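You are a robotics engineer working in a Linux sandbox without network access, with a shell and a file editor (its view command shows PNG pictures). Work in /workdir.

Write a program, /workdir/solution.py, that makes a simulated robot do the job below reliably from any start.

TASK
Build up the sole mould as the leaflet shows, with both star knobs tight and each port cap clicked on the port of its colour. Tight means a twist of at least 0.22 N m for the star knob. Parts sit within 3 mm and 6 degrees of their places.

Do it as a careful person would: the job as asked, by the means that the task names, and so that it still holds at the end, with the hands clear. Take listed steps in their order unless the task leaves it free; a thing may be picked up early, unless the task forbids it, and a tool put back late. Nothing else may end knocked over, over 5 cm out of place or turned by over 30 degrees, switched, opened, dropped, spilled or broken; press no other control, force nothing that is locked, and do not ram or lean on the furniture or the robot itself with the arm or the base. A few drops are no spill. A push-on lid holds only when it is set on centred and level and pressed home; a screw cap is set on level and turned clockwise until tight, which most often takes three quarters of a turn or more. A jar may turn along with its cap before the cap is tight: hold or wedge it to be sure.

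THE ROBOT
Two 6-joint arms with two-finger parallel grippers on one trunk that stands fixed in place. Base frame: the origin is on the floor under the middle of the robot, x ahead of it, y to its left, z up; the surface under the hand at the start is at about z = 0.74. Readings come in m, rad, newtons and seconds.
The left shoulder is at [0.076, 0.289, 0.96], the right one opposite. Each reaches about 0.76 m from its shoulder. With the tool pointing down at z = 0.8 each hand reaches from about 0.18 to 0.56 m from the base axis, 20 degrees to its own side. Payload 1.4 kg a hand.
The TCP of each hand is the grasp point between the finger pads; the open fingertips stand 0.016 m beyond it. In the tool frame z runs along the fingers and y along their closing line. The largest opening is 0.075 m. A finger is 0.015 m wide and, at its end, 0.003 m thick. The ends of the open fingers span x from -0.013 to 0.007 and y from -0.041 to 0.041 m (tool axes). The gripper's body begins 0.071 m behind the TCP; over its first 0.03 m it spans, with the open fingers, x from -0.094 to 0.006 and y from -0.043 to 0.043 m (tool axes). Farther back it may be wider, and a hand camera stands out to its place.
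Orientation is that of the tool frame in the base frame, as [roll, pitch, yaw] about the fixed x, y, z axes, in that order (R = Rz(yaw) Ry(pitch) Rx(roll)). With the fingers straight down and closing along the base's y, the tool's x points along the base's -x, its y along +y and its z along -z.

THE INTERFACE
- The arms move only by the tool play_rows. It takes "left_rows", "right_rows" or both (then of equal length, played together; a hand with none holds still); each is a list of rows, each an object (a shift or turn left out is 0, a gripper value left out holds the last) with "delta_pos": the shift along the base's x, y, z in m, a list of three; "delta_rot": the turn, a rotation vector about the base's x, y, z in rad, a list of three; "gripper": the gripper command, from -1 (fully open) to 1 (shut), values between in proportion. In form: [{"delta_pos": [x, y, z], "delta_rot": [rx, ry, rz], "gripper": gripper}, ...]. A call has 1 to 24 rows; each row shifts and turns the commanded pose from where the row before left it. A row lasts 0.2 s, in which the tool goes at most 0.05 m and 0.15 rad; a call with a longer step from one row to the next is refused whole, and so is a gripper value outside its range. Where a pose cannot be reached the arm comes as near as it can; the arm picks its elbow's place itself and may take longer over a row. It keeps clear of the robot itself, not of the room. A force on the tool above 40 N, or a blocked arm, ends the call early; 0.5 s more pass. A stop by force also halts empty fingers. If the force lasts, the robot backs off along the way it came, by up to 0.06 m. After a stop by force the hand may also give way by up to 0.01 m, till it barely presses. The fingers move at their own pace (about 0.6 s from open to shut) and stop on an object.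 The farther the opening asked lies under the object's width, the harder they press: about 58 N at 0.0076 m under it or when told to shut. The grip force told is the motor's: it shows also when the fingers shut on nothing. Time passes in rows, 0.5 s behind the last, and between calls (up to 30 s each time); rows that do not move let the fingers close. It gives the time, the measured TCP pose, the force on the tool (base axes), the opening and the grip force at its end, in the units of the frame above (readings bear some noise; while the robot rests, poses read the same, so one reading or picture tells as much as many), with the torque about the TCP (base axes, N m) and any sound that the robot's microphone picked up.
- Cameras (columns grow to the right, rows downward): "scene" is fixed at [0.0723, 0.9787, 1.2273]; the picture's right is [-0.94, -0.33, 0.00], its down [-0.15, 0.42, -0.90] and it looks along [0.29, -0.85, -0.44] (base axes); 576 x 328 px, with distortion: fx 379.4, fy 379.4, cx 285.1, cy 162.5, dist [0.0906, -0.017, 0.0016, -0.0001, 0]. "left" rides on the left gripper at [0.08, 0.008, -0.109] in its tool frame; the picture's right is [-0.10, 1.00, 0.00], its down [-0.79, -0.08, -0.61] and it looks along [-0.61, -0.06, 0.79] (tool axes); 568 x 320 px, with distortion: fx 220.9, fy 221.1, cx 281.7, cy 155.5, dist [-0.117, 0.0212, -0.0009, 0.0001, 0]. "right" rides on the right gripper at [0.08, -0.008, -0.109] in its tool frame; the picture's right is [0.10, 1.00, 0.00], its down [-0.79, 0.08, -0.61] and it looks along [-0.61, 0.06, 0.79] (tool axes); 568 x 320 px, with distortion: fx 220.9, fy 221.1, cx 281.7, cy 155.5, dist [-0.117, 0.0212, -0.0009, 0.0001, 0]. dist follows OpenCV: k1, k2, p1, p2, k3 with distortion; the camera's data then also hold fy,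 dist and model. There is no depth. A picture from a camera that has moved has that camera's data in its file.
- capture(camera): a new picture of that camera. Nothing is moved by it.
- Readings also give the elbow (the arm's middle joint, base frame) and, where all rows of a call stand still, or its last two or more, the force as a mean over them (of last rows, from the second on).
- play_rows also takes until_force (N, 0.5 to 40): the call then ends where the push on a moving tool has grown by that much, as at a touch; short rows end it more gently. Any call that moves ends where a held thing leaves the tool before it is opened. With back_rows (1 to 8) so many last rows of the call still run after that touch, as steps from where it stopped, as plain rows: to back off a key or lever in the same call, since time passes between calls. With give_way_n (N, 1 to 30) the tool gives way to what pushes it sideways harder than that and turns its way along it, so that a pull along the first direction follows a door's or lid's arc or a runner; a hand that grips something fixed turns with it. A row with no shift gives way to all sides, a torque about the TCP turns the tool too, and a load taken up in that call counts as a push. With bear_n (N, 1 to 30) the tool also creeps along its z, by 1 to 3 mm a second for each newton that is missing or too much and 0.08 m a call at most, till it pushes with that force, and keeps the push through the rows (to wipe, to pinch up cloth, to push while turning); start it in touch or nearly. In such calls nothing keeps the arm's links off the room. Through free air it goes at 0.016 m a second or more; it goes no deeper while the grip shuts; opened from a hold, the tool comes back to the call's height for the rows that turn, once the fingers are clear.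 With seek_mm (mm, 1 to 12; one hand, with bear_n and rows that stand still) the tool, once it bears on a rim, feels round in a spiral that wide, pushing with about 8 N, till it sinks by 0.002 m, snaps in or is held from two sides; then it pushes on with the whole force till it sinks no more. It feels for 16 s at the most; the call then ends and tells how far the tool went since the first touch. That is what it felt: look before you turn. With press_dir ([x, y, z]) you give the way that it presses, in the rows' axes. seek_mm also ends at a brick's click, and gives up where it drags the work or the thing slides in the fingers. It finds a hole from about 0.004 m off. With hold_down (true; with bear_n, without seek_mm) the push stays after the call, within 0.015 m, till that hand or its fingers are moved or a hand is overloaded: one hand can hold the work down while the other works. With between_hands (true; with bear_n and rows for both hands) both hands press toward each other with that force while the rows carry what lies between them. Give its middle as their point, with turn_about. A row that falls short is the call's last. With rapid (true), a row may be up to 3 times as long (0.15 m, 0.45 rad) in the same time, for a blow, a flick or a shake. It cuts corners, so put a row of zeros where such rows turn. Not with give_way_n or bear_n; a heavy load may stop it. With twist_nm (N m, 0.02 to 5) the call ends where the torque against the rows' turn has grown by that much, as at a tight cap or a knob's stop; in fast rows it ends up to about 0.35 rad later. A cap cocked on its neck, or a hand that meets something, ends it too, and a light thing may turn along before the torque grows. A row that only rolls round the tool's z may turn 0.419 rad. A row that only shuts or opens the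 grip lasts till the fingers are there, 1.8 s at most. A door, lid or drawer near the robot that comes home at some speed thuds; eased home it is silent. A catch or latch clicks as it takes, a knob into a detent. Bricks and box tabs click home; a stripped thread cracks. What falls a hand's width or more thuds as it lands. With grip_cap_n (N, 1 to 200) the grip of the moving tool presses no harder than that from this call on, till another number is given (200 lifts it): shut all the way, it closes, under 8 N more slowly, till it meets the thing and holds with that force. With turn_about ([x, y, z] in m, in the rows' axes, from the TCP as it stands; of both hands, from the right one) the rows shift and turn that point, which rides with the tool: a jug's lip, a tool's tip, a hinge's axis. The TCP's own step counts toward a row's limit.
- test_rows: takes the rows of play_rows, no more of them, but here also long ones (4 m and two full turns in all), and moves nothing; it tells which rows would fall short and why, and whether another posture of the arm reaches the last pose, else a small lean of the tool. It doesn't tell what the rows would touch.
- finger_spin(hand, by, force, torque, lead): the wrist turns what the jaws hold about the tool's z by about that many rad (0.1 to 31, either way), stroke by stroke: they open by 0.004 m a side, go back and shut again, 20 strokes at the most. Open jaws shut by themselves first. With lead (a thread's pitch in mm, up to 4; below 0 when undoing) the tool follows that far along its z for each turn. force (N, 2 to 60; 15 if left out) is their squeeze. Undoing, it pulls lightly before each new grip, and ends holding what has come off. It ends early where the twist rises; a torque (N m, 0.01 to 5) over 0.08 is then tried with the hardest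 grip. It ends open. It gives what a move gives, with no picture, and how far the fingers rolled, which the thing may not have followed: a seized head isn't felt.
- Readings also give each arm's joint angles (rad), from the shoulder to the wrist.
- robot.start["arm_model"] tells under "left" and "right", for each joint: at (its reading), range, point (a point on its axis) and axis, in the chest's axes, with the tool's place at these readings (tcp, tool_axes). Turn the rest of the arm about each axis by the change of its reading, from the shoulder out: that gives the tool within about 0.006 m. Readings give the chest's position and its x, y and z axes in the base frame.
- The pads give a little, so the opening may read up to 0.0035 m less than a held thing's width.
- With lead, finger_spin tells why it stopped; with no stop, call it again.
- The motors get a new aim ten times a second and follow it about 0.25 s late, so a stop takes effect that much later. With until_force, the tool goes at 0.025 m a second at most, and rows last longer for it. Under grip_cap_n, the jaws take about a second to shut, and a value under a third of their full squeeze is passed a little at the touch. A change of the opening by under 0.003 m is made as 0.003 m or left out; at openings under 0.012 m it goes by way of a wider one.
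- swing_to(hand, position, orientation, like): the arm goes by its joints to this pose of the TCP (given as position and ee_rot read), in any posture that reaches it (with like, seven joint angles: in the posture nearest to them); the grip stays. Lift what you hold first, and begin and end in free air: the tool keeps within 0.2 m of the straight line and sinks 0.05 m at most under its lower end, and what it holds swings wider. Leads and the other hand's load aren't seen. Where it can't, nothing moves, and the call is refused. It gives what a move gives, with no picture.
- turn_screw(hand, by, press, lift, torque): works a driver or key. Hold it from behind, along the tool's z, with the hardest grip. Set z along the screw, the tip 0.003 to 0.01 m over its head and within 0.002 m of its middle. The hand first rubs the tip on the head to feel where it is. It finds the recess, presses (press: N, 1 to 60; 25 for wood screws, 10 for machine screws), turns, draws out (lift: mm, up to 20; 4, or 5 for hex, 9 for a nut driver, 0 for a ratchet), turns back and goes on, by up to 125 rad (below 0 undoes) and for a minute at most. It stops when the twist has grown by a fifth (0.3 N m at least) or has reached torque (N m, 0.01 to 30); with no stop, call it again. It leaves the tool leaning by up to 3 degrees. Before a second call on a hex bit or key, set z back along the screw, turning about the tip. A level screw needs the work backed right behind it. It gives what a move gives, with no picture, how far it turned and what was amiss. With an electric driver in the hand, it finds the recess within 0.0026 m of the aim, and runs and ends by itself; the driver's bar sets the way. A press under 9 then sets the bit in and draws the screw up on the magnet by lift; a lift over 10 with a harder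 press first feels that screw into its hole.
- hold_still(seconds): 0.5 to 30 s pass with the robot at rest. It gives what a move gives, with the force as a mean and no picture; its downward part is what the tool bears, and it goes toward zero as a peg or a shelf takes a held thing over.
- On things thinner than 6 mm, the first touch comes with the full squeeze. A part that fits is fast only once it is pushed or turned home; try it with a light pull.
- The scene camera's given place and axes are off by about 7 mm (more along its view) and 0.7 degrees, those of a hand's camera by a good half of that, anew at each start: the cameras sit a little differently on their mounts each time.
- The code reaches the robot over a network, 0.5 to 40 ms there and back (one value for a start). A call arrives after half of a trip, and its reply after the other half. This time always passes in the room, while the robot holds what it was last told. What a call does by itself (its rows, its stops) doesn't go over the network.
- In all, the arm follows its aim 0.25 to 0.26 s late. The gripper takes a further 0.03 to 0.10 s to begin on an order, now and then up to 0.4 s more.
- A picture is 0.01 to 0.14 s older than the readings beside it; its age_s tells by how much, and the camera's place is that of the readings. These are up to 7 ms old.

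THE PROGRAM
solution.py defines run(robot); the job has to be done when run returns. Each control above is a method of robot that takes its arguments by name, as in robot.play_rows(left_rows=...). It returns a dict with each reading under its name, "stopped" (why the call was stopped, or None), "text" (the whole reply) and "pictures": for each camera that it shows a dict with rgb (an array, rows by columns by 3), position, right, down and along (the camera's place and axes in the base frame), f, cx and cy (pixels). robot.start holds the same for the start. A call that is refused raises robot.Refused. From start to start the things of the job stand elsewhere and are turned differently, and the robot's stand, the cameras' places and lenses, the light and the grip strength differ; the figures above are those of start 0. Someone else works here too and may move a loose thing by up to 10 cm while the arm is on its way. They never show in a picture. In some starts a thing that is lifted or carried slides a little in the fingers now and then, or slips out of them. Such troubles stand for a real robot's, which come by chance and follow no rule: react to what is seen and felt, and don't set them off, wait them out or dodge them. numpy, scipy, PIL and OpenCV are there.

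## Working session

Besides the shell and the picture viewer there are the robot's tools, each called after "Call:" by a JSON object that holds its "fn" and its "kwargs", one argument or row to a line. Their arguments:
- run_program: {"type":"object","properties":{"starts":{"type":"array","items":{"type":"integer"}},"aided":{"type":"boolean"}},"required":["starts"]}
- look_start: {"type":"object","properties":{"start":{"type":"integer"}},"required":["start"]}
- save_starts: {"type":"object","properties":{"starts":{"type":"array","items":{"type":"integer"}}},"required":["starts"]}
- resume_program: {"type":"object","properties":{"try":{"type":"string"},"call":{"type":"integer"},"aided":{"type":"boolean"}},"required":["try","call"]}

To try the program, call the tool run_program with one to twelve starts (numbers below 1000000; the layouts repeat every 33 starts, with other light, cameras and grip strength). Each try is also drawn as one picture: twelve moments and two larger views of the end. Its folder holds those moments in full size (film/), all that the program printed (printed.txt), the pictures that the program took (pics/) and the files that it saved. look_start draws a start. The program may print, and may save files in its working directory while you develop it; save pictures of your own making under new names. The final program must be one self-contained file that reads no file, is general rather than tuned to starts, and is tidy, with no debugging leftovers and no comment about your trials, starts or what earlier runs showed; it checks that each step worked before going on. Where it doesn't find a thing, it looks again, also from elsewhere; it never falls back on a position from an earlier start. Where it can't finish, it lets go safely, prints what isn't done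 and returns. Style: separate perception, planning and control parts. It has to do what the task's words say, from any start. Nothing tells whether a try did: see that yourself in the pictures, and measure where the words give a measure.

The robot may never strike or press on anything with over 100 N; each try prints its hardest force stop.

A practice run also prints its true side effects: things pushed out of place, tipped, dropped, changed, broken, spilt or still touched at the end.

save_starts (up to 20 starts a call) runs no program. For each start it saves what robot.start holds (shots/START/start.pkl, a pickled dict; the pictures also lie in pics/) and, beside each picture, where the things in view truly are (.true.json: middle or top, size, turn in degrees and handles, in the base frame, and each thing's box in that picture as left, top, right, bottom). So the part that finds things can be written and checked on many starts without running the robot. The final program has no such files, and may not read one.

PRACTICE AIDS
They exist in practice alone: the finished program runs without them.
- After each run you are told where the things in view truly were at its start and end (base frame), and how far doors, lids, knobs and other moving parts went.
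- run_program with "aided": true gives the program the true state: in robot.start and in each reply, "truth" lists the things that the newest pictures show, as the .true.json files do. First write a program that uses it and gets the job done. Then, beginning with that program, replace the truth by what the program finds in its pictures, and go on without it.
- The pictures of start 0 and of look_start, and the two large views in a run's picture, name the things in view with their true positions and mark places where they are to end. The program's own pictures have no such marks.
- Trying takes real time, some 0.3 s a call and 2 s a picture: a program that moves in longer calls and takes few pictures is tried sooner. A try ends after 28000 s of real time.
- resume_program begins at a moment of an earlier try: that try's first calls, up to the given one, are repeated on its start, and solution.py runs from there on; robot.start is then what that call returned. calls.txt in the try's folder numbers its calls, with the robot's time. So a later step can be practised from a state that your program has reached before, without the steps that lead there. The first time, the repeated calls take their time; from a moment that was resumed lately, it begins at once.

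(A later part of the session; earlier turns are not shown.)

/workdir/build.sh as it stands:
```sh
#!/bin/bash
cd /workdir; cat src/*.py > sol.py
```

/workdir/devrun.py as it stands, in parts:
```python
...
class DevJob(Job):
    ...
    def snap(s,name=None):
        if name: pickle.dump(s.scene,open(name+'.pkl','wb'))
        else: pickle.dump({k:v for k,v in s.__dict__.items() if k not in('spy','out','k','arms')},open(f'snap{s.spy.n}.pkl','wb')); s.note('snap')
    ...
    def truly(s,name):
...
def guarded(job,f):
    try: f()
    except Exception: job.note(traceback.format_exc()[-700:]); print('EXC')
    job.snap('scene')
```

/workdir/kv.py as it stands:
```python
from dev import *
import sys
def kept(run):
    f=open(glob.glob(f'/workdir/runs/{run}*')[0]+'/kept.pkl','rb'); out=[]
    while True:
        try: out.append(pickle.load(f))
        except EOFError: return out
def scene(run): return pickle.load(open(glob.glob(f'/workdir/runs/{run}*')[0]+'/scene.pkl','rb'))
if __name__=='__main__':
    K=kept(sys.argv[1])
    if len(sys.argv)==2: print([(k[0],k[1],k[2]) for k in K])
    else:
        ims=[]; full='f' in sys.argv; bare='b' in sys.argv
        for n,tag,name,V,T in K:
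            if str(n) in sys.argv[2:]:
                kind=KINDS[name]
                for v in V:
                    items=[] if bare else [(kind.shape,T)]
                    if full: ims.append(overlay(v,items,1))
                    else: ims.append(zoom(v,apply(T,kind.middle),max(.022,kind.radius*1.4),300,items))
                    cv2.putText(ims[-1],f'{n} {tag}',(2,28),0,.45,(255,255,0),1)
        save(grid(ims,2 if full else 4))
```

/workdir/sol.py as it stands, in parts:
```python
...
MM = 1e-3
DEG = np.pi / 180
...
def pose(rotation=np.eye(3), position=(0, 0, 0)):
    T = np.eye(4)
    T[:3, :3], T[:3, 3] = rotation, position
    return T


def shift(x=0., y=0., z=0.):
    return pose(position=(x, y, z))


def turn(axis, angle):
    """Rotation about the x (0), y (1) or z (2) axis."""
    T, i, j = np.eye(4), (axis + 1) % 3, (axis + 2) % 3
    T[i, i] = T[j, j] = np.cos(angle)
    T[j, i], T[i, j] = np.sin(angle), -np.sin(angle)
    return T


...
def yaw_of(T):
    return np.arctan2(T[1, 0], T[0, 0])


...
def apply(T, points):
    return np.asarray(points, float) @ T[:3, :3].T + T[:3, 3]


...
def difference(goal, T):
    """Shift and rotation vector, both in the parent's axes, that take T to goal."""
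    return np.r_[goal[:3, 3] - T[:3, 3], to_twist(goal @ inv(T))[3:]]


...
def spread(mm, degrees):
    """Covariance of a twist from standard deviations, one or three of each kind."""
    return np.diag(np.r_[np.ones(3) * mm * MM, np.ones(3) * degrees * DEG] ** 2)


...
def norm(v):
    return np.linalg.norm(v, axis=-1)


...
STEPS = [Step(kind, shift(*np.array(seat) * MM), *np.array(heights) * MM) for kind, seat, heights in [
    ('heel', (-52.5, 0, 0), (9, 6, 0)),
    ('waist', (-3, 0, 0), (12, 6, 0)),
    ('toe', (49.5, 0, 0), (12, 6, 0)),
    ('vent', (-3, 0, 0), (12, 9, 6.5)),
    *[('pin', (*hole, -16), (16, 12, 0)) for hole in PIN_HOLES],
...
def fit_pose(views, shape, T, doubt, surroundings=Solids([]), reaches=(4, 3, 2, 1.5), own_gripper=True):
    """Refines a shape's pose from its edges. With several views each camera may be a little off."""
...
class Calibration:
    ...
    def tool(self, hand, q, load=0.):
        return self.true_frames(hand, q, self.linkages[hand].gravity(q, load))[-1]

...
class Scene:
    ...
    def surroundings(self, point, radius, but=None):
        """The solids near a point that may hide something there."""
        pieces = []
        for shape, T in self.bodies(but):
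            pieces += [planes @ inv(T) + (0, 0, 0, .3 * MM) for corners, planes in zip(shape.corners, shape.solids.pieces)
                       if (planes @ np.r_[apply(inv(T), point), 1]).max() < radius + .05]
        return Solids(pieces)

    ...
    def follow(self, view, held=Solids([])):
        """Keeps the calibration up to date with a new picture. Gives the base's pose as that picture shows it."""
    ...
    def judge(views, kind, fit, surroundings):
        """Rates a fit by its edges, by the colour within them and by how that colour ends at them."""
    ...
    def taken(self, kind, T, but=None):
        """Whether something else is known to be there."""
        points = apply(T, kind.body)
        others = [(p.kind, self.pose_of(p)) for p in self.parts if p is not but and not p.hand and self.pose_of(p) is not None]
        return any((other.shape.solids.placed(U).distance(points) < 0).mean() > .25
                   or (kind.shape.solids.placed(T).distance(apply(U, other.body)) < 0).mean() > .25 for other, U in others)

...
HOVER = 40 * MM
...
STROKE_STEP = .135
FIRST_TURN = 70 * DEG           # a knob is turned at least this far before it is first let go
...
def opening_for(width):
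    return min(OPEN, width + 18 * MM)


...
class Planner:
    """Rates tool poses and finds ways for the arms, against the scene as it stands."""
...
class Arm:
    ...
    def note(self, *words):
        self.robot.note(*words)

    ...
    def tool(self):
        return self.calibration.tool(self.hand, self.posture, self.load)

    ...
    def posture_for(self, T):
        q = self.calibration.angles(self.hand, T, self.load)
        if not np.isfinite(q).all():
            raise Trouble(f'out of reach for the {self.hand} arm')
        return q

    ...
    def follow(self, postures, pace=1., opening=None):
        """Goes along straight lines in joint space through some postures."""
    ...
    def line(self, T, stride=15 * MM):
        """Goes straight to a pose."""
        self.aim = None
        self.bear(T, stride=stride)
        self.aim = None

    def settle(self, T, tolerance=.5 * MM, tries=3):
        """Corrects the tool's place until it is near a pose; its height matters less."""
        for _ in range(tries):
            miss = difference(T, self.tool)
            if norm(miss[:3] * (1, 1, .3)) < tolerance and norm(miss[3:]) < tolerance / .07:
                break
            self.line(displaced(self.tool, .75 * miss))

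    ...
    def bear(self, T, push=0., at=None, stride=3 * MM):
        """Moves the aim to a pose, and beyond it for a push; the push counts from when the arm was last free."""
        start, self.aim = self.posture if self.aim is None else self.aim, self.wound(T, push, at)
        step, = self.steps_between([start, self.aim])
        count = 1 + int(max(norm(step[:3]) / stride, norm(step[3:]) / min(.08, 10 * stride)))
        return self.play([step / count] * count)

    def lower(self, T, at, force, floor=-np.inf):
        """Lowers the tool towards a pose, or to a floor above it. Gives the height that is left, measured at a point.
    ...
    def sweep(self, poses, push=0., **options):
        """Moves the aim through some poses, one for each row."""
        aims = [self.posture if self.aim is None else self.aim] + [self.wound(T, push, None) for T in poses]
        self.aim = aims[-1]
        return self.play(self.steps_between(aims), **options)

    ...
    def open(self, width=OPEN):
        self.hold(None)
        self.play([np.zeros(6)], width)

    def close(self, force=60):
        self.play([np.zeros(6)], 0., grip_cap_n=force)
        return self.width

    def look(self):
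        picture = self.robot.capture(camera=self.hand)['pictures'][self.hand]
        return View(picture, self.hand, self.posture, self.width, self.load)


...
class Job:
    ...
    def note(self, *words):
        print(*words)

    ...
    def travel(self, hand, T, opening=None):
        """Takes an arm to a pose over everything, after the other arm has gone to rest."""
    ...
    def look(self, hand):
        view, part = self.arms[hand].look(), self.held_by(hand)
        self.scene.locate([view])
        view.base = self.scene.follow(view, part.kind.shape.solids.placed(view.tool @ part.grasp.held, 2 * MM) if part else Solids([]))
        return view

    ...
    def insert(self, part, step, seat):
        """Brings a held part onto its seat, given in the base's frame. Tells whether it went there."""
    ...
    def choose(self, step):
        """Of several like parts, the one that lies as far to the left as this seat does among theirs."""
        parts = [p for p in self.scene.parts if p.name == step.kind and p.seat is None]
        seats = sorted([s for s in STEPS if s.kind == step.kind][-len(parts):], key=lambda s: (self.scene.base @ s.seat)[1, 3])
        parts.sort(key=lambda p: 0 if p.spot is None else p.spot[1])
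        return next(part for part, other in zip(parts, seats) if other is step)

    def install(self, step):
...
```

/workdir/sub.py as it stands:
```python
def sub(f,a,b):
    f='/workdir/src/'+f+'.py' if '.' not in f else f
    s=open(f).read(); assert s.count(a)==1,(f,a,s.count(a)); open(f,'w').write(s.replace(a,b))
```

```bash
cd /workdir && cat > /tmp/ed1.py <<'EOF'
from sub import sub
sub('h_job','''            height = arm.lower(T @ part.grasp.tool, apply(T, part.kind.middle),
                               lambda height: 0 if height < 0 else 12 if heavy and MM < height < step.engaged else 4, step.release or -np.inf)
            if height < (3 * MM if heavy else step.engaged):
                return True
            arm.bear(shift(z=step.entry + 5 * MM) @ T @ part.grasp.tool, stride=5 * MM)
        return False
''','''            height = arm.lower(T @ part.grasp.tool, apply(T, part.kind.middle),
                               lambda height: 0 if height < 0 else 12 if heavy and MM < height < step.engaged else 4, step.release or -np.inf)
            if self.start_thread(part, T, height) if part.name == 'knob' else height < (3 * MM if heavy else step.engaged):
                return True
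            arm.bear(shift(z=step.entry + 5 * MM) @ T @ part.grasp.tool, stride=5 * MM)
        return False

    def start_thread(self, part, T, height):
        """Turns a knob that stands on its stud, and tells by a light pull whether the thread has taken."""
        arm = self.arms[part.hand]
        arm.sweep([T @ shift(z=height - 2 * MM) @ turn(2, -angle) @ part.grasp.tool for angle in np.arange(STROKE_STEP, FIRST_TURN, STROKE_STEP)], 3.)
        return arm.is_held_down()

    def turn_knob(self, part, most):
        """Turns a knob clockwise, stroke by stroke, by an angle or until it is tight. Tells whether it is tight."""
        hand, tools = Planner(self.scene, part).stroke(part.kind, self.scene.base @ part.seat)
        arm, opening = self.arms[hand], opening_for(part.kind.grips[0][1])
        self.travel(hand, shift(z=HOVER) @ self.scene.base @ part.seat @ tools[0], opening)
        seen, tight = self.look(hand).base, False
        T = (self.scene.base if seen is None else seen) @ part.seat
        while most > 0 and not tight:
            stroke = tools[:2 + int(most / STROKE_STEP)]
            arm.line(shift(z=3 * MM) @ T @ tools[0])
            arm.settle(T @ tools[0], .7 * MM)
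            self.note('  width', arm.close())
            turned, tight = arm.twist([T @ tool for tool in stroke[1:]], TIGHT)
            most -= turned
            part.seat = shift(z=-turned / (2 * np.pi) * KNOB_PITCH) @ part.seat
            T = shift(z=-turned / (2 * np.pi) * KNOB_PITCH) @ T
            arm.bear(arm.tool)
            arm.open(opening)
            self.truly('knob')
            if most > 0 and not tight:
                arm.follow([arm.posture_for(shift(z=3 * MM) @ T @ tool) for tool in stroke[::-1]])
        arm.line(shift(z=HOVER) @ arm.tool, 10 * MM)
        return tight
''')
sub('h_job','GRAVITY = 9.81\n','GRAVITY = 9.81\nKNOB_PITCH = 1.25 * MM\nTIGHT = .45\n')
sub('g_control','''    def exerts(self, at):''','''    def twist(self, poses, torque):
        """Turns clockwise through some poses until the torque has grown. Gives the angle, and whether the torque ended it."""
        turned = 0
        for first in range(0, len(poses), 4):
            before = self.tool
            stopped = self.sweep(poses[first:first + 4], 1., twist_nm=torque)
            turned -= difference(self.tool, before)[5]
            moment = self.reply[self.hand + '_moment'][2]
            self.note(f'    twist {turned / DEG:.0f}', moment, stopped or '', 'crack' in self.reply['text'] or '')
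            if stopped or moment > torque:
                return turned, True
        return turned, False

    def is_held_down(self):
        """Whether the tool stays where it is under a light pull."""
        self.bear(self.tool)
        T = self.tool
        self.bear(shift(z=6 * MM) @ T, -2.)
        risen = self.tool[2, 3] - T[2, 3]
        self.note('    pull', risen * 1e3, self.exerts(T[:3, 3])[2], self.reply[self.hand + '_wrist_force'])
        self.bear(T)
        return risen < 3.5 * MM

    def exerts(self, at):''')
EOF
python /tmp/ed1.py && ./build.sh && cat > solution.py <<'EOF'
import sys; sys.path.insert(0,'/workdir')
from devrun import *
import sol
def run(robot):
    job=DevJob(robot,('022_start0',739))
    def f():
        knobs=[]
        for st in STEPS[14:16]:
            part=job.choose(st); job.install(st); knobs.append(part); job.truly('knob')
            part.seat=shift(z=7*MM)@part.seat
            job.note(job.turn_knob(part,4.5*2*np.pi)); job.truly('plate')
        job.snap()
        for part in knobs[::-1]*2:
            job.note(job.turn_knob(part,4*2*np.pi)); job.truly('plate')
        job.snap()
    guarded(job,f)
EOF
```

```text
(no output)
```

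Call:
{"fn": "resume_program", "kwargs": {
  "try": "runs/022_start0",
  "call": 739,
  "aided": true
}}

```text
start 0: the program ran to its end; ended at 1432 s after 433 calls; force stops 0; side effects: none; picture: runs/024_start0/film.png
truly, at the start (base frame, m): mould base middle [0.417, 0.159, 0.775], turned 19.0 degrees; outer side ring middle [0.284, 0.432, 0.76], turned -91.0 degrees; inner side ring middle [0.357, 0.485, 0.76], turned 86.0 degrees; core plate middle [0.474, 0.429, 0.774], turned -91.0 degrees; heel insert middle [0.256, -0.055, 0.754], turned -180.0 degrees; waist insert middle [0.312, -0.15, 0.754], turned -90.0 degrees; toe insert middle [0.314, -0.248, 0.754], turned -139.0 degrees; vent plug middle [0.351, -0.025, 0.755], turned 126.0 degrees; guide pin middle [0.515, -0.05, 0.777], turned -90.0 degrees; guide pin middle [0.515, -0.092, 0.777], turned -90.0 degrees; guide pin middle [0.515, -0.134, 0.777], turned -90.0 degrees; guide pin middle [0.515, -0.176, 0.777], turned -90.0 degrees; sprue bush middle [0.515, -0.235, 0.765], turned -90.0 degrees; clamp collar middle [0.385, -0.098, 0.752], turned -90.0 degrees; clamp collar middle [0.567, -0.186, 0.744], turned -56.0 degrees; star knob middle [0.435, -0.024, 0.76], turned 116.0 degrees
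truly, at the end (base frame, m): mould base middle [0.417, 0.159, 0.775], turned 19.0 degrees; outer side ring middle [0.427, 0.133, 0.774], turned 19.0 degrees; inner side ring middle [0.408, 0.185, 0.774], turned 19.0 degrees; core plate middle [0.417, 0.16, 0.801], turned 19.0 degrees; guide pin middle [0.479, 0.225, 0.775], turned -40.0 degrees; guide pin middle [0.328, 0.173, 0.775], turned -60.0 degrees; guide pin middle [0.507, 0.146, 0.775], turned -33.0 degrees; guide pin middle [0.355, 0.093, 0.775], turned -25.0 degrees; sprue bush middle [0.463, 0.176, 0.797], turned -125.0 degrees; clamp collar middle [0.524, 0.196, 0.798], turned 164.0 degrees; clamp collar middle [0.311, 0.122, 0.798], turned -50.0 degrees; star knob middle [0.524, 0.196, 0.814], turned -47.0 degrees; star knob middle [0.31, 0.122, 0.815], turned -58.0 degrees; red port cap middle [0.252, -0.166, 0.757], turned 179.0 degrees; blue port cap middle [0.455, -0.246, 0.757], turned 162.0 degrees; mould parts board middle [0.4, -0.149, 0.751], turned -90.0 degrees
```

```bash
cd /workdir && grep -v "twist\|lower" runs/024_start0/log.txt | cut -c1-150 | grep -v "TRUE knob.*\[-113.2.*XX" | head -90; echo; awk '/snap/{f=1} f' runs/024_start0/log.txt | cut -c1-140 | grep -v "TRUE knob"
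```

```text
[744]   inspect knob ['0.76', '0.77'] paint 0.96 ends 0.0 lean 0 [-0.5  1.4  0.8]
[744] knob right cost 0.3 tilt 7 touch [0. 0. 3.]
[747]   before 0.81 paint 0.99 [ 0.3 -0.5 -0.2 -0.  -0.   0.2]
[752]   at grasp [-0.2  0.1  1.2  0.2  0.   0.1]
[753]   width 0.0328 0.035
[755]   in hand 0.71 p0.98 e0.0 [-1.4  0.1  0.1  0.2  0.6  0.2] base [-0.1  0.3  0.4  0.   0.   0. ]
[755]       true-est (tool axes) [ 0.7 -0.9 -0.4] tilt 0 est 1.5
[757]   in hand 0.75 p0.71 e0.0 [-0.1 -0.1  0.1 -0.  -0.1 -0.3] base [-0.1 -0.1 -0.   0.  -0.  -0.1]
[757]       true-est (tool axes) [ 1.3 -1.  -0.5] tilt 2 est 0.5
[759]   in hand 0.75 p0.77 e0.0 [-0.1  0.   0.1 -0.   0.3 -0.2] base [-0.8  0.6  0.   0.   0.   0.1]
[759]       true-est (tool axes) [ 1.  -1.3 -1.1] tilt 1 est 0.2
[763]   over seat [ 1.   0.1 -0.5  0.1 -0.2  0. ]
[769]     pull 0.7812569650242907 4.169800196780314 [-2.2, -3.3, -6.2]
[774]   on seat 0.74 paint 0.99 ends 0.0 height 6.7
[775]   TRUE knob [-113.2   -0.1   60. ] z [47. 72.] tilt 0 yaw 146.0 {'size': [0.034, 0.034, 0.025]}
[783]   width 0.0329
[794]   TRUE knob [-113.2   -0.1   59. ] z [46. 71.] tilt 0 yaw -85.0 {'size': [0.034, 0.034, 0.025]}
[799]   width 0.0328
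[810]   TRUE knob [-113.2   -0.1   58. ] z [46. 71.] tilt 0 yaw 44.0 {'size': [0.034, 0.034, 0.025]}
[815]   width 0.0319
[826]   TRUE knob [-113.2   -0.1   57. ] z [45. 70.] tilt 0 yaw -188.0 {'size': [0.034, 0.034, 0.025]}
[831]   width 0.0328
[842]   TRUE knob [-113.2   -0.1   57. ] z [44. 69.] tilt 0 yaw -60.0 {'size': [0.034, 0.034, 0.025]}
[848]   width 0.0329
[859]   TRUE knob [-113.2   -0.1   56. ] z [43. 68.] tilt 0 yaw 68.0 {'size': [0.034, 0.034, 0.025]}
[866]   width 0.0326
[877]   TRUE knob [-113.2   -0.1   55. ] z [42. 67.] tilt 0 yaw -162.0 {'size': [0.034, 0.034, 0.025]}
[884]   width 0.0324
[895]   TRUE knob [-113.2   -0.1   54. ] z [42. 67.] tilt 0 yaw -35.0 {'size': [0.034, 0.034, 0.025]}
[896] False
[897]   TRUE plate [ 0. -0. 38.] z [17. 60.] tilt 0 yaw 0.0 {'size': [0.254, 0.11, 0.043]}
[901]   inspect knob ['0.71', '0.71'] paint 0.93 ends 0.0 lean 1 [0.1 0.5 1. ]
[901] knob left cost 0.2 tilt 1 touch [0. 0. 3.]
[903]   before 0.91 paint 0.99 [-0.4  0.1  0.1  0.  -0.  -0. ]
[906]   at grasp [ 0.5 -0.3  0.1 -0.4 -0.2 -0.1]
[907]   width 0.0322 0.035
[909]   in hand 0.79 p0.97 e0.0 [-0.1  0.2 -0.3  0.4 -0.8 -0.2] base [-0.1  0.3 -0.1  0.   0.  -0. ]
[909]       true-est (tool axes) [ 2.1 -0.6 -1.1] tilt 0 est 0.5
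[911]   in hand 0.67 p0.99 e0.0 [ 0.   0.  -0.1 -0.   0.  -0. ] base [ 0.   0.5 -0.1  0.  -0.  -0.1]
[911]       true-est (tool axes) [ 2.  -0.3 -1.8] tilt 1 est 0.7
[913]   in hand 0.58 p0.99 e0.0 [ 0.2 -0.1 -0.2 -0.  -0.  -0.3] base None
[913]       true-est (tool axes) [ 2.4 -0.1 -1.3] tilt 1 est 0.8
[915]   over seat [-0.   0.2  2.7  0.1 -0.1 -0.2]
[923]     pull 1.50049011932063 4.326080141868242 [5.5, -2.9, -5.2]
[928]   on seat 0.48 paint 0.99 ends 0.0 height 7.3
[929]   TRUE knob [113.2   0.1  60. ] z [47. 72.] tilt 0 yaw -68.0 {'size': [0.034, 0.034, 0.025]}
[929]   TRUE knob [-113.2   -0.1   54. ] z [42. 67.] tilt 0 yaw -35.0 {'size': [0.034, 0.034, 0.025]}
[936]   width 0.0329
[947]   TRUE knob [113.2   0.1  59. ] z [46. 71.] tilt 0 yaw 69.0 {'size': [0.034, 0.034, 0.025]}
[947]   TRUE knob [-113.2   -0.1   54. ] z [42. 67.] tilt 0 yaw -35.0 {'size': [0.034, 0.034, 0.025]}
[954]   width 0.0324
[965]   TRUE knob [113.2   0.1  58. ] z [46. 71.] tilt 0 yaw -156.0 {'size': [0.034, 0.034, 0.025]}
[965]   TRUE knob [-113.2   -0.1   54. ] z [42. 67.] tilt 0 yaw -35.0 {'size': [0.034, 0.034, 0.025]}
[969]   width 0.0329
[980]   TRUE knob [113.2   0.1  57. ] z [45. 70.] tilt 0 yaw -19.0 {'size': [0.034, 0.034, 0.025]}
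[980]   TRUE knob [-113.2   -0.1   54. ] z [42. 67.] tilt 0 yaw -35.0 {'size': [0.034, 0.034, 0.025]}
[987]   width 0.0326
[998]   TRUE knob [113.2   0.1  57. ] z [44. 69.] tilt 0 yaw 116.0 {'size': [0.034, 0.034, 0.025]}
[998]   TRUE knob [-113.2   -0.1   54. ] z [42. 67.] tilt 0 yaw -35.0 {'size': [0.034, 0.034, 0.025]}
[1005]   width 0.0328
[1016]   TRUE knob [113.2   0.1  56. ] z [43. 68.] tilt 0 yaw -108.0 {'size': [0.034, 0.034, 0.025]}
[1016]   TRUE knob [-113.2   -0.1   54. ] z [42. 67.] tilt 0 yaw -35.0 {'size': [0.034, 0.034, 0.025]}
[1023]   width 0.0328
[1034]   TRUE knob [113.2   0.1  55. ] z [43. 68.] tilt 0 yaw 28.0 {'size': [0.034, 0.034, 0.025]}
[1034]   TRUE knob [-113.2   -0.1   54. ] z [42. 67.] tilt 0 yaw -35.0 {'size': [0.034, 0.034, 0.025]}
[1041]   width 0.0326
[1052]   TRUE knob [113.2   0.1  54. ] z [42. 67.] tilt 0 yaw -195.0 {'size': [0.034, 0.034, 0.025]}
[1052]   TRUE knob [-113.2   -0.1   54. ] z [42. 67.] tilt 0 yaw -35.0 {'size': [0.034, 0.034, 0.025]}
[1056]   width 0.0329
[1061]   TRUE knob [113.2   0.1  54. ] z [42. 67.] tilt 0 yaw 112.0 {'size': [0.034, 0.034, 0.025]}
[1061]   TRUE knob [-113.2   -0.1   54. ] z [42. 67.] tilt 0 yaw -35.0 {'size': [0.034, 0.034, 0.025]}
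[1062] False
[1063]   TRUE plate [ 0. -0. 38.] z [17. 60.] tilt 0 yaw 0.0 {'size': [0.254, 0.11, 0.043]}
[1063] snap
[1069]   width 0.0329
[1080]   TRUE knob [113.2   0.1  53. ] z [41. 66.] tilt 0 yaw -113.0 {'size': [0.034, 0.034, 0.025]}
[1080]   TRUE knob [-113.2   -0.1   54. ] z [42. 67.] tilt 0 yaw -35.0 {'size': [0.034, 0.034, 0.025]}
[1086]   width 0.0322
[1097]   TRUE knob [113.2   0.1  53. ] z [40. 65.] tilt 0 yaw 23.0 {'size': [0.034, 0.034, 0.025]}
[1097]   TRUE knob [-113.2   -0.1   54. ] z [42. 67.] tilt 0 yaw -35.0 {'size': [0.034, 0.034, 0.025]}
[1104]   width 0.0329
[1110]   TRUE knob [113.2   0.1  52. ] z [40. 65.] tilt 0 yaw -66.0 {'size': [0.034, 0.034, 0.025]}
[1110]   TRUE knob [-113.2   -0.1   54. ] z [42. 67.] tilt 0 yaw -35.0 {'size': [0.034, 0.034, 0.025]}
[1111] True
[1112]   TRUE plate [ 0. -0. 39.] z [17. 62.] tilt 0 yaw 0.0 {'size': [0.254, 0.11, 0.043]}
[1117]   width 0.0329
[1128]   TRUE knob [113.2   0.1  52. ] z [40. 65.] tilt 0 yaw -65.0 {'size': [0.034, 0.034, 0.025]}
[1128]   TRUE knob [-113.2   -0.1   53. ] z [41. 66.] tilt 0 yaw 93.0 {'size': [0.034, 0.034, 0.025]}
[1135]   width 0.0329
[1144]   TRUE knob [113.2   0.1  52. ] z [40. 65.] tilt 0 yaw -65.0 {'size': [0.034, 0.034, 0.025]}

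[1063] snap
[1069]   width 0.0329
[1070]     twist 31 0.07  
[1071]     twist 62 0.07  
[1072]     twist 93 0.11  
[1073]     twist 123 0.11  
[1074]     twist 155 0.1  
[1075]     twist 186 0.11  
[1076]     twist 216 0.12  
[1077]     twist 224 0.07  
[1086]   width 0.0322
[1087]     twist 30 0.12  
[1088]     twist 61 0.09  
[1089]     twist 92 0.06  
[1090]     twist 123 0.08  
[1091]     twist 154 0.1  
[1092]     twist 185 0.13  
[1093]     twist 216 0.07  
[1094]     twist 224 0.11  
[1104]   width 0.0329
[1105]     twist 30 0.17  
[1106]     twist 60 0.2  
[1107]     twist 89 0.49  
[1111] True
[1112]   TRUE plate [ 0. -0. 39.] z [17. 62.] tilt 0 yaw 0.0 {'size': [0.254, 0.11, 0.043]}
[1117]   width 0.0329
[1118]     twist 30 0.11  
[1119]     twist 61 0.14  
[1120]     twist 92 0.12  
[1121]     twist 123 0.07  
[1122]     twist 154 0.07  
[1123]     twist 185 0.13  
[1124]     twist 217 0.0  
[1125]     twist 232 0.15  
[1135]   width 0.0329
[1136]     twist 30 0.1  
[1137]     twist 61 0.14  
[1138]     twist 92 0.06  
[1139]     twist 123 0.14  
[1140]     twist 152 0.38  
[1141]     twist 166 -0.1 stopped in row 3 (left hand): the torque grew by the amount asked; the commanded pose is now the measured one 
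[1145] True
[1146]   TRUE plate [ 0.3  0.9 39. ] z [17. 60.] tilt 0 yaw 0.0 {'size': [0.254, 0.11, 0.043]}
[1153]   width 0.0328
[1154]     twist 1 -0.09 stopped in row 2 (left hand): the torque grew by the amount asked; the commanded pose is now the measured one 
[1158] True
[1159]   TRUE plate [ 0.3  0.9 39. ] z [17. 60.] tilt 0 yaw 0.0 {'size': [0.254, 0.11, 0.043]}
[1166]   width 0.0324
[1167]     twist 2 -0.26 stopped in row 2 (left hand): the torque grew by the amount asked; the commanded pose is now the measured one 
[1171] True
[1172]   TRUE plate [ 0.3  0.9 39. ] z [17. 60.] tilt 0 yaw 0.0 {'size': [0.254, 0.11, 0.043]}
[1172] snap
```

```bash
cd /workdir && cat > /tmp/ed1.py <<'EOF'
from sub import sub
sub('h_job','''lambda height: 0 if height < 0 else 12 if heavy and MM < height < step.engaged else 4, step.release or -np.inf)''',
'''lambda height: 0 if height < 0 else 30 if 'cap' in part.name and height < step.engaged else 12 if heavy and MM < height < step.engaged else 4, step.release or -np.inf)
            self.truly(part.name)''')
EOF
python /tmp/ed1.py && ./build.sh && cat > solution.py <<'EOF'
import sys; sys.path.insert(0,'/workdir')
from devrun import *
import sol
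def run(robot):
    job=DevJob(robot,('024_start0',1172))
    def f():
        for st in STEPS[16:]:
            part=job.choose(st); job.install(st); job.truly(part.name)
        job.snap()
        part=[p for p in job.scene.parts if p.name=='knob'][0]
        for t in (.7,.9,1.2,1.5,1.9):
            sol.TIGHT=t; job.note(t,job.turn_knob(part,1.)); job.truly('plate')
    guarded(job,f)
EOF
```

```text
(no output)
```

Call:
{"fn": "resume_program", "kwargs": {
  "try": "runs/024_start0",
  "call": 1172,
  "aided": true
}}

```text
start 0: the program ran to its end; ended at 1711 s after 229 calls; force stops 0; side effects: none; picture: runs/025_start0/film.png
truly, at the start (base frame, m): mould base middle [0.417, 0.159, 0.775], turned 19.0 degrees; outer side ring middle [0.284, 0.432, 0.76], turned -91.0 degrees; inner side ring middle [0.357, 0.485, 0.76], turned 86.0 degrees; core plate middle [0.474, 0.429, 0.774], turned -91.0 degrees; heel insert middle [0.256, -0.055, 0.754], turned -180.0 degrees; waist insert middle [0.312, -0.15, 0.754], turned -90.0 degrees; toe insert middle [0.314, -0.248, 0.754], turned -139.0 degrees; vent plug middle [0.351, -0.025, 0.755], turned 126.0 degrees; guide pin middle [0.515, -0.05, 0.777], turned -90.0 degrees; guide pin middle [0.515, -0.092, 0.777], turned -90.0 degrees; guide pin middle [0.515, -0.134, 0.777], turned -90.0 degrees; guide pin middle [0.515, -0.176, 0.777], turned -90.0 degrees; sprue bush middle [0.515, -0.235, 0.765], turned -90.0 degrees; clamp collar middle [0.385, -0.098, 0.752], turned -90.0 degrees; clamp collar middle [0.567, -0.186, 0.744], turned -56.0 degrees; star knob middle [0.435, -0.024, 0.76], turned 116.0 degrees
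truly, at the end (base frame, m): mould base middle [0.417, 0.159, 0.775], turned 19.0 degrees; outer side ring middle [0.427, 0.133, 0.774], turned 19.0 degrees; inner side ring middle [0.408, 0.185, 0.774], turned 19.0 degrees; core plate middle [0.417, 0.16, 0.801], turned 19.0 degrees; guide pin middle [0.479, 0.225, 0.775], turned -40.0 degrees; guide pin middle [0.328, 0.173, 0.775], turned -60.0 degrees; guide pin middle [0.507, 0.146, 0.775], turned -33.0 degrees; sprue bush middle [0.463, 0.176, 0.797], turned -125.0 degrees; clamp collar middle [0.524, 0.196, 0.798], turned 164.0 degrees; clamp collar middle [0.311, 0.122, 0.798], turned -50.0 degrees; star knob middle [0.524, 0.196, 0.814], turned -69.0 degrees; star knob middle [0.31, 0.122, 0.815], turned -58.0 degrees; blue port cap middle [0.547, 0.145, 0.774], turned 134.0 degrees; mould leaflet middle [0.715, 0.229, 0.873], turned -94.0 degrees; mould plate board middle [0.394, 0.43, 0.75], turned -91.0 degrees; mould parts board middle [0.4, -0.149, 0.751], turned -90.0 degrees
```

```bash
cd /workdir && cut -c1-170 runs/025_start0/log.txt | grep -v "TRUE plate\|width"; grep -i "click\|crack\|thud" runs/025_start0/texts.txt | cut -c1-400
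```

```text
[1176]   inspect red cap ['0.86', '0.34'] paint 0.98 ends 0.3 lean 90 [-3.3  1.1  0.3]
[1179]   inspect red cap ['0.78', '0.46'] paint 0.99 ends 0.5 lean 90 [-3.2  0.9  0.4]
[1181]   inspect red cap ['0.82', '0.45'] paint 0.99 ends 1.1 lean 90 [-3.2  0.9  0.4]
[1181] red cap right cost 6.9 tilt 37 touch [ 0.  0. 11.]
[1184]   before 0.74 paint 0.97 [ 0.2 -0.7  0.  -0.  -0.  -0.1]
[1186]   at grasp [-0.2 -0.3 -1.4 -0.1 -0.5  0. ]
[1189]   in hand 0.68 p0.97 e0.0 [ 0.4 -0.3 -0.1  0.  -2.1  0.2] base None
[1189]       true-est (tool axes) [-1.3  1.5 -0. ] tilt 89 est 87.8
[1192]   in hand 0.91 p0.75 e0.0 [ 0.4  0.1 -0.  -0.  -0.5  0. ] base [ 0.2  0.4 -0.6 -0.   0.  -0. ]
[1192]       true-est (tool axes) [-0.8 -0.3  0.8] tilt 19 est 17.7
[1194]     lower 0 N [ 0.5  0.7  0.8 -0.1  0.   0. ] -0.7 
[1195]     lower 0 N [ 0.7  0.6  0.6 -0.1  0.   0. ] -2.6 
[1202]   inspect red cap ['0.91', '0.91'] paint 0.98 ends 1.7 lean 0 [-4.9 -0.5  0.6]
[1202] red cap left cost 0.0 tilt 0 touch [0. 0. 3.]
[1205]   before 0.74 paint 0.97 [-0.2  0.9 -0.1 -0.1 -0.   0. ]
[1208]   at grasp [-0.6  0.3 -0.6 -0.  -0.1 -0. ]
[1211]   in hand 1.00 p0.97 e-0.2 [-1.6  0.1 -0.4  0.1  0.7  0. ] base [ 0.2 -0.2 -0.1  0.  -0.   0. ]
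[1211]       true-est (tool axes) [-0.2  1.  -0.5] tilt 1 est 0.8
[1213]   in hand 1.00 p0.97 e0.6 [-0.  -0.  -0.2  0.   0.4  0. ] base [ 0.2  0.2 -0.1  0.  -0.  -0. ]
[1213]       true-est (tool axes) [ 0.7  0.3 -0.6] tilt 1 est 0.5
[1215]   in hand 1.00 p0.97 e0.6 [ 0.1 -0.1 -0.1  0.   0.5  0. ] base [-0.1 -0.  -0.1 -0.   0.  -0. ]
[1215]       true-est (tool axes) [ 1.1  0.6 -0.9] tilt 1 est 0.9
[1218]   over seat [ 0.1  0.1  1.4  0.1  0.1 -0. ]
[1219]     lower 0 N [-0.  -0.  12.3  0.1 -0.  -0. ] -2.6 
[1220]     lower 0 N [-0.4 -0.1  6.8  0.   0.1 -0. ] -1.0 
[1221]     lower 0 N [-0.7  0.   1.7 -0.   0.1 -0. ] -1.4 
[1222]     lower 0 N [-0.4 -0.1  1.  -0.   0.1 -0. ] -2.7 
[1223]     lower 2 N [-1.2 -0.8  0.6 -0.   0.1 -0.1] -4.5 
[1224]     lower 4 N [-1.1 -0.5  0.3 -0.1  0.2 -0. ] -6.8 
[1225]     lower 8 N [-1.1 -0.5 -0.1 -0.1  0.4 -0.1] -9.8 
[1226]   TRUE red cap [-117.9  -56.7   13. ] z [ 1. 25.] tilt 1 yaw 116.0 {'size': [0.018, 0.018, 0.024]}
[1230]   on seat 0.82 paint 0.96 ends 0.9 height 2.2
[1231]   TRUE red cap [-117.9  -56.7   13. ] z [ 1. 25.] tilt 0 yaw 115.0 {'size': [0.018, 0.018, 0.024]}
[1237]   inspect blue cap ['0.66', '0.36'] paint 0.94 ends 0.6 lean 90 [-2.8  3.4  0.1]
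[1240]   inspect blue cap ['0.75', '0.22'] paint 0.94 ends 0.3 lean 90 [-3.1  3.1  0.1]
[1243]   inspect blue cap ['0.74', '0.20'] paint 0.90 ends 1.4 lean 90 [-2.9  3.1  0.1]
[1243] blue cap right cost 7.3 tilt 37 touch [ 0.  0. 11.]
[1245]   before 0.66 paint 0.84 [ 0.7  0.4  0.   0.  -0.   0.1]
[1250]   at grasp [-0.9 -0.8 -0.3 -0.2  0.3 -0.1]
[1253]   in hand 1.00 p0.82 e0.0 [ 0.9  0.1 -0.1  0.  -1.9 -0.1] base None
[1253]       true-est (tool axes) [0.3 1.2 0.8] tilt 88 est 88.0
[1256]   in hand 0.91 p0.49 e0.0 [ 0.3  0.1 -0.1 -0.  -0.6  0. ] base [-0.1  0.1 -0.7 -0.1  0.  -0. ]
[1256]       true-est (tool axes) [-1.2  0.2  0.3] tilt 18 est 17.4
[1258]     lower 0 N [ 0.4 -1.   0.4 -0.2  0.2 -0.1] -0.3 
[1259]     lower 0 N [ 0.8 -0.8  0.1 -0.2  0.2  0.1] -2.5 
[1266]   inspect blue cap ['0.92', '0.74'] paint 0.96 ends 1.7 lean 0 [-5.5  1.3  0.5]
[1266] blue cap left cost 0.7 tilt 15 touch [0. 0. 3.]
[1269]   before 0.95 paint 0.96 [-0.3 -0.1 -0.  -0.  -0.   0. ]
[1274]   at grasp [ 0.   0.1  0.4 -0.  -0.2  0. ]
[1277]   in hand 1.00 p0.96 e0.1 [-0.5  0.1 -0.3 -0.2  0.5  0.2] base [0.1 0.2 0.1 0.  0.  0. ]
[1277]       true-est (tool axes) [-0.8 -0.4  1.1] tilt 1 est 0.8
[1279]   in hand 1.00 p0.51 e0.8 [ 0.   0.1 -0.1 -0.   0.1  0. ] base [-0.1  0.1 -0.3  0.   0.  -0. ]
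[1279]       true-est (tool axes) [-0.2  0.8  0.6] tilt 1 est 0.4
[1281]   in hand 0.88 p0.50 e0.6 [-0.   0.  -0.1 -0.   0.   0. ] base None
[1281]       true-est (tool axes) [-0.6 -0.4  0.7] tilt 1 est 0.1
[1283]   over seat [-0.2 -0.2  1.8 -0.   0.  -0. ]
[1284]     lower 0 N [ 0.4  0.  14.1 -0.2 -0.2 -0. ] -1.4 
[1285]     lower 0 N [ 0.3  0.  13.8 -0.1 -0.2 -0. ] -2.2 
[1286]     lower 2 N [-0.2 -0.1 13.  -0.1 -0.  -0. ] -4.3 
[1287]     lower 4 N [-1.2 -0.1  1.3  0.1  0.2 -0.2] -2.8 
[1288]     lower 4 N [-0.8 -0.   0.8  0.   0.1 -0.2] -6.0 
[1289]     lower 8 N [-0.8  0.2  0.1  0.   0.1 -0. ] -8.8 
[1290]     lower 12 N [-1.4  0.6 -1.6 -0.   0.3 -0.1] -12.2 
[1291]     lower 12 N [-1.3  0.8 -1.6 -0.   0.3 -0.1] -12.2 
[1292]   TRUE blue cap [118.4 -55.6  12. ] z [ 0. 24.] tilt 0 yaw 116.0 {'size': [0.018, 0.018, 0.024]}
[1296]   on seat 0.77 paint 0.86 ends 0.8 height 0.9
[1297]   TRUE blue cap [118.4 -55.6  12. ] z [ 0. 24.] tilt 0 yaw 115.0 {'size': [0.018, 0.018, 0.024]}
[1297] snap
[1306]     twist 2 -0.18 stopped in row 2 (left hand): the torque grew by the amount asked; the commanded pose is now the measured one 
[1309]   TRUE knob [113.2   0.1  52. ] z [40. 65.] tilt 0 yaw -68.0 {'size': [0.034, 0.034, 0.025]}
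[1309]   TRUE knob [-113.2   -0.1   53. ] z [40. 65.] tilt 0 yaw -77.0 {'size': [0.034, 0.034, 0.025]}
[1310] 0.7 True
[1319]     twist 3 -0.31 stopped in row 3 (left hand): the torque grew by the amount asked; the commanded pose is now the measured one 
[1322]   TRUE knob [113.2   0.1  52. ] z [40. 65.] tilt 0 yaw -67.0 {'size': [0.034, 0.034, 0.025]}
[1322]   TRUE knob [-113.2   -0.1   53. ] z [40. 65.] tilt 0 yaw -77.0 {'size': [0.034, 0.034, 0.025]}
[1323] 0.9 True
[1330]     twist 14 0.1 stopped in row 4 (left hand): the torque grew by the amount asked; the commanded pose is now the measured one 
[1333]   TRUE knob [113.2   0.1  52. ] z [40. 65.] tilt 0 yaw -68.0 {'size': [0.034, 0.034, 0.025]}
[1333]   TRUE knob [-113.2   -0.1   53. ] z [40. 65.] tilt 0 yaw -77.0 {'size': [0.034, 0.034, 0.025]}
[1334] 1.2 True
[1343]     twist 22 1.42  
[1344]     twist 55 1.14  
[1347]   TRUE knob [113.2   0.1  52. ] z [40. 65.] tilt 0 yaw -81.0 {'size': [0.034, 0.034, 0.025]}
[1347]   TRUE knob [-113.2   -0.1   53. ] z [40. 65.] tilt 0 yaw -77.0 {'size': [0.034, 0.034, 0.025]}
[1354]     twist 1 0.95  
[1357]   TRUE knob [113.2   0.1  52. ] z [40. 65.] tilt 0 yaw -81.0 {'size': [0.034, 0.034, 0.025]}
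[1357]   TRUE knob [-113.2   -0.1   53. ] z [40. 65.] tilt 0 yaw -77.0 {'size': [0.034, 0.034, 0.025]}
[1362]     twist 1 1.21  
[1365]   TRUE knob [113.2   0.1  52. ] z [40. 65.] tilt 0 yaw -82.0 {'size': [0.034, 0.034, 0.025]}
[1365]   TRUE knob [-113.2   -0.1   53. ] z [40. 65.] tilt 0 yaw -77.0 {'size': [0.034, 0.034, 0.025]}
[1372]     twist 1 1.15  
[1375]   TRUE knob [113.2   0.1  52. ] z [40. 65.] tilt 0 yaw -82.0 {'size': [0.034, 0.034, 0.025]}
[1375]   TRUE knob [-113.2   -0.1   53. ] z [40. 65.] tilt 0 yaw -77.0 {'size': [0.034, 0.034, 0.025]}
[1376] 1.5 False
[1385]     twist 22 1.38  
[1386]     twist 56 0.8  
[1389]   TRUE knob [113.2   0.1  52. ] z [40. 65.] tilt 0 yaw -88.0 {'size': [0.034, 0.034, 0.025]}
[1389]   TRUE knob [-113.2   -0.1   53. ] z [40. 65.] tilt 0 yaw -77.0 {'size': [0.034, 0.034, 0.025]}
[1396]     twist 2 0.91  
[1399]   TRUE knob [113.2   0.1  52. ] z [40. 65.] tilt 0 yaw -88.0 {'size': [0.034, 0.034, 0.025]}
[1399]   TRUE knob [-113.2   -0.1   53. ] z [40. 65.] tilt 0 yaw -77.0 {'size': [0.034, 0.034, 0.025]}
[1400] 1.9 False
```

```bash
cd /workdir && awk '($1>=1218&&$1<=1228)||($1>=1286&&$1<=1293)' runs/025_start0/texts.txt | cut -c1-330; cat runs/0*/texts.txt | sed 's/.*| //' | sed 's/[0-9.-]\+/#/g' | sort | uniq -c | sort -rn | cut -c1-260 | head -20
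```

```text
1218 play_rows [('left_rows', 1)] None F[-0.6, -0.3, 0.6] M[0.01, -0.04, 0.03] w0.0169 | 
1219 play_rows [('left_rows', 3)] None F[0.5, 0.4, 2.4] M[0.06, 0.02, -0.04] w0.0169 | 
1220 play_rows [('left_rows', 2)] None F[-0.2, -0.5, 0.6] M[0.02, 0.06, 0.0] w0.0169 | 
1221 play_rows [('left_rows', 2)] None F[0.4, -0.1, 0.9] M[-0.03, 0.03, 0.0] w0.0169 | 
1222 play_rows [('left_rows', 1)] None F[-0.5, -0.4, 1.6] M[0.01, 0.07, -0.01] w0.0169 | 
1223 play_rows [('left_rows', 2)] None F[0.7, -1.7, 6.4] M[0.03, 0.1, -0.07] w0.0169 | 
1224 play_rows [('left_rows', 3)] None F[-2.6, 3.5, 6.9] M[-0.01, 0.0, -0.01] w0.0169 | 
1225 play_rows [('left_rows', 3)] None F[-0.7, -1.1, 10.9] M[-0.01, 0.06, -0.03] w0.0169 | 
1227 play_rows [('left_rows', 8)] None F[1.6, -2.2, -0.3] M[0.06, -0.05, 0.04] w0.0169 | 
1228 play_rows [('left_rows', 1)] None F[0.4, 0.1, 0.9] M[0.07, 0.02, 0.03] w0.032 | 
1286 play_rows [('left_rows', 4)] None F[-0.4, 0.6, 3.3] M[-0.02, -0.03, 0.02] w0.0169 | 
1287 play_rows [('left_rows', 5)] None F[-1.2, 1.1, 3.7] M[-0.02, 0.02, -0.01] w0.0169 | 
1288 play_rows [('left_rows', 3)] None F[1.2, 0.2, 6.5] M[-0.02, 0.12, 0.04] w0.0169 | 
1289 play_rows [('left_rows', 5)] None F[-0.4, -0.8, 9.1] M[0.0, 0.08, -0.03] w0.0169 | 
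1290 play_rows [('left_rows', 7)] None F[-0.2, -0.9, 12.0] M[0.01, 0.13, 0.02] w0.0169 | heard: snap
1291 play_rows [('left_rows', 1)] None F[-0.7, -0.1, 13.1] M[0.05, 0.08, -0.03] w0.0169 | 
1293 play_rows [('left_rows', 19)] None F[6.8, -2.4, 1.1] M[0.05, 0.03, 0.08] w0.0169 | 
   3312 
     66 stops so far: #, the hardest at # N
     56 left joints allow a turn about the tool's z of: [#, #]
     45 stops so far: #
     16 right joints allow a turn about the tool's z of: [#, #]
      7 stopped in row # (left hand): the torque grew by the amount asked; the commanded pose is now the measured one
      3 fingers rolled: # strokes: # stopped: the arm has no room for the strokes
      2 stops so far: #, the hardest at # N stopped in row # (left hand): the force on the tool passed its limit at # N (the readings are from after the stop); the commanded pose is now the measured one
      2 stops so far: # stopped in row # (left hand): the arm was blocked; the commanded pose is now the measured one
      1 the right tool went since the first touch: [#, #, #]
      1 stopped in row # (right hand): the force on the tool changed by as much as was asked; the commanded pose now lies on the row's line, as far along as the tool got
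      1 heard: snap
```

View /workdir/runs/025_start0/film.png

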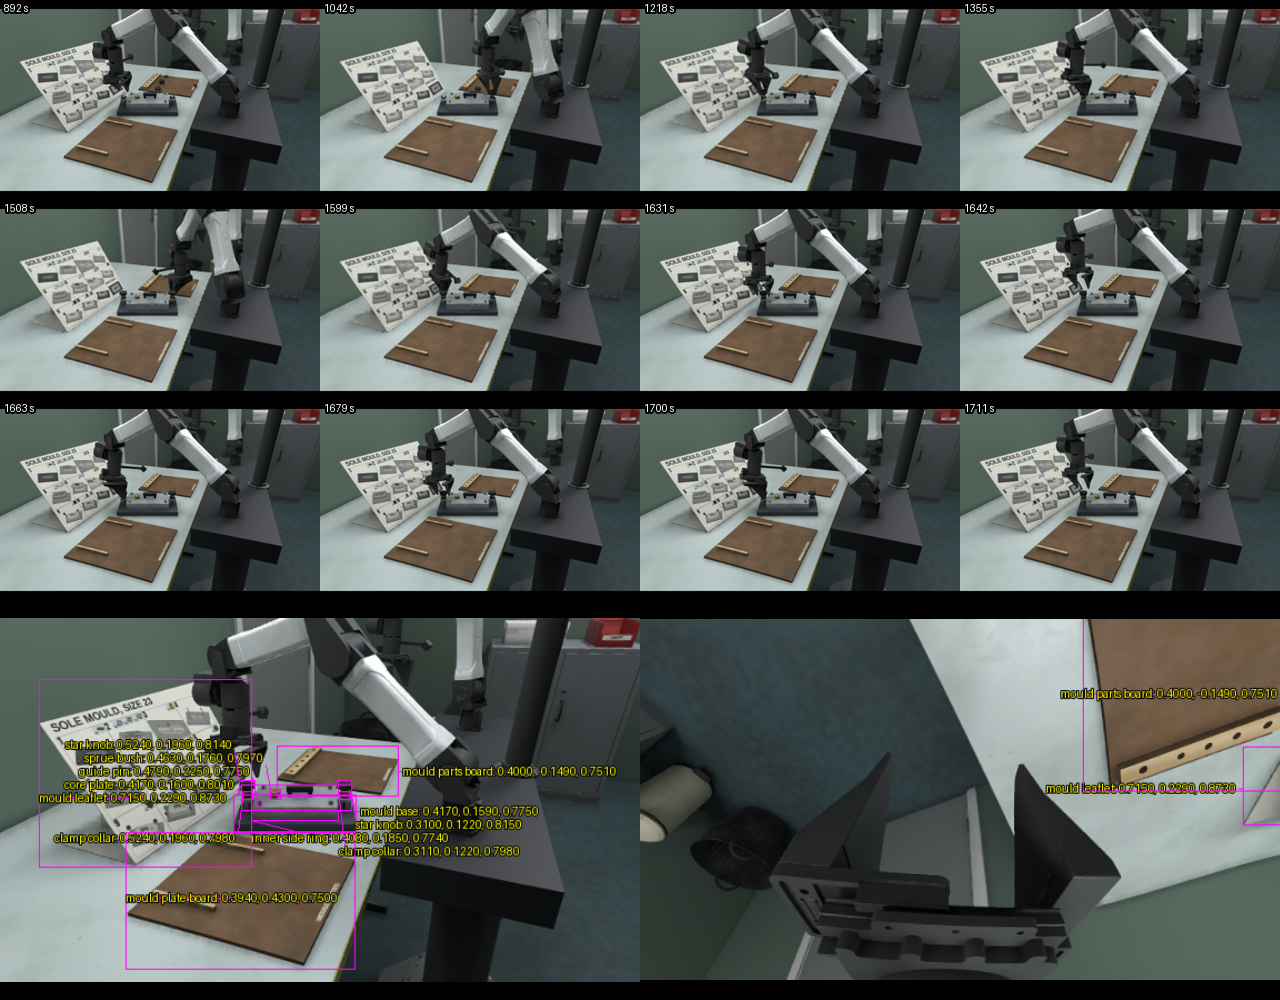

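```bash
cd /workdir && cat > x1.py <<'EOF'
from kv import *
import re
def seatcurve(sc,views,name,T,upto):
    kind=KINDS[name]; out=[]
    for z in np.arange(0,upto,2.5e-3):
        fit=fit_pose(views,kind.shape,shift(z=z)@T,spread(np.array([.3,.3,1]),.5),sur,(2,1.5)); f=sc.judge(views,kind,fit,sur)
        out.append(f'{(f.pose[2,3]-T[2,3])*1e3:.1f}:{f.share:.2f}/{fit.edges}')
    return out
for run in sys.argv[1:]:
    sc=scene(run); K=[k for k in kept(run) if k[1]=='seated']
    for p in sc.parts: p.kind=KINDS[p.name]
    seats={id(p):p.seat for p in sc.parts}
    for i,(n,tag,name,V,T) in enumerate(K):
        base=V[0].base if V[0].base is not None else sc.base
        c=[(j,s) for j,s in enumerate(STEPS) if s.kind==name]; j,st=min(c,key=lambda c:norm((base@c[1].seat)[:2,3]-T[:2,3]))
        for p in sc.parts: p.seat=None; p.pose=None; p.hand=None
        for p,s in zip(sc.parts,STEPS[:j]): p.seat=s.seat
        S=base@st.seat@turn(2,yaw_of(T)-yaw_of(base)) if KINDS[name].symmetry!=1 else base@st.seat
        sur=sc.surroundings(S[:3,3],KINDS[name].radius,sc.parts[j])
        print(run,n,name,*seatcurve(sc,V,name,S,min(.02,st.entry+.004)))
EOF
OMP_NUM_THREADS=1 python x1.py 021_start0 022_start0 024_start0 025_start0; ls runs | tail -12
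```

```text
021_start0 115 heel -0.3:0.86/96 0.1:0.86/96 3.4:0.33/96 6.8:0.19/96 10.8:0.31/96 12.0:0.28/96
021_start0 149 waist 0.3:0.99/102 0.5:0.99/102 4.8:0.28/102 7.4:0.24/102 10.2:0.29/117 12.5:0.38/117 14.9:0.19/117
021_start0 231 toe -0.3:1.00/87 -0.0:1.00/87 5.4:0.23/87 6.9:0.20/87 9.7:0.21/106 12.4:0.29/106 15.3:0.04/106
021_start0 258 vent 0.9:0.90/21 1.8:0.91/22 4.6:0.18/22 7.7:0.42/24 9.5:0.31/26 13.0:0.36/36 14.6:0.39/36
021_start0 306 pin -0.2:0.94/35 2.4:0.74/35 4.9:0.70/37 7.5:0.69/39 10.0:0.68/41 12.5:0.65/43 13.9:0.65/52 17.6:0.62/52
021_start0 341 pin -0.5:0.72/36 2.4:0.68/37 5.0:0.61/38 7.5:0.60/40 9.9:0.60/42 12.2:0.55/44 14.5:0.44/52 17.4:0.52/52
021_start0 390 pin 0.2:0.66/35 2.7:0.57/37 5.3:0.57/37 8.2:0.51/39 10.2:0.54/41 12.2:0.51/43 14.7:0.46/46 17.4:0.40/52
021_start0 428 pin 0.1:0.57/35 2.5:0.40/35 4.9:0.35/37 7.5:0.31/39 10.0:0.29/41 12.8:0.33/43 14.9:0.35/48 17.9:0.35/52
021_start0 464 outer ring -0.2:0.84/116 0.7:0.78/116 3.3:0.63/113 6.6:0.53/115 9.8:0.45/119 13.2:0.36/121 14.4:0.34/126 18.4:0.37/127
021_start0 520 inner ring -0.0:0.91/117 0.6:0.91/117 3.4:0.62/116 6.5:0.54/118 9.0:0.52/120 12.6:0.57/119 13.4:0.58/119 16.1:0.33/123
021_start0 561 plate -0.2:0.89/141 1.5:0.52/142 3.3:0.66/143 6.6:0.23/146 9.0:0.16/148 13.1:0.30/146 15.1:0.27/150 17.4:0.11/152
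021_start0 659 sprue -1.1:0.87/38 1.7:0.33/52 4.1:0.31/52 7.2:0.25/52 9.7:0.21/52
022_start0 703 collar 0.7:0.81/42 1.6:0.71/42 5.1:0.26/43 7.7:0.17/46 10.1:0.20/46 12.2:0.09/46 15.0:0.07/46 17.2:0.11/46
022_start0 738 collar -0.1:0.79/43 0.7:0.77/43 4.4:0.40/43 7.7:0.38/45 8.7:0.35/46 12.3:0.20/46 15.0:0.09/46 17.2:0.07/46
024_start0 774 knob -0.4:0.36/47 2.2:0.40/47 6.3:0.74/47 6.7:0.72/47 9.7:0.53/47
024_start0 928 knob -0.3:0.28/46 2.9:0.33/46 5.8:0.39/46 7.3:0.48/46 9.7:0.26/46
025_start0 1230 red cap -0.2:0.63/38 2.2:0.82/38 4.5:0.39/38 7.2:0.37/38 9.8:0.34/38 12.4:0.26/38 15.0:0.24/38 17.6:0.18/38
025_start0 1296 blue cap 1.0:0.73/37 1.3:0.70/37 5.4:0.29/38 7.2:0.24/38 10.2:0.29/38 12.8:0.39/38 15.0:0.26/38 17.6:0.26/38
020_start0
020_start1
020_start3
020_start4
021_start0
021_start1
021_start3
021_start4
022_start0
023_start0
024_start0
025_start0
```

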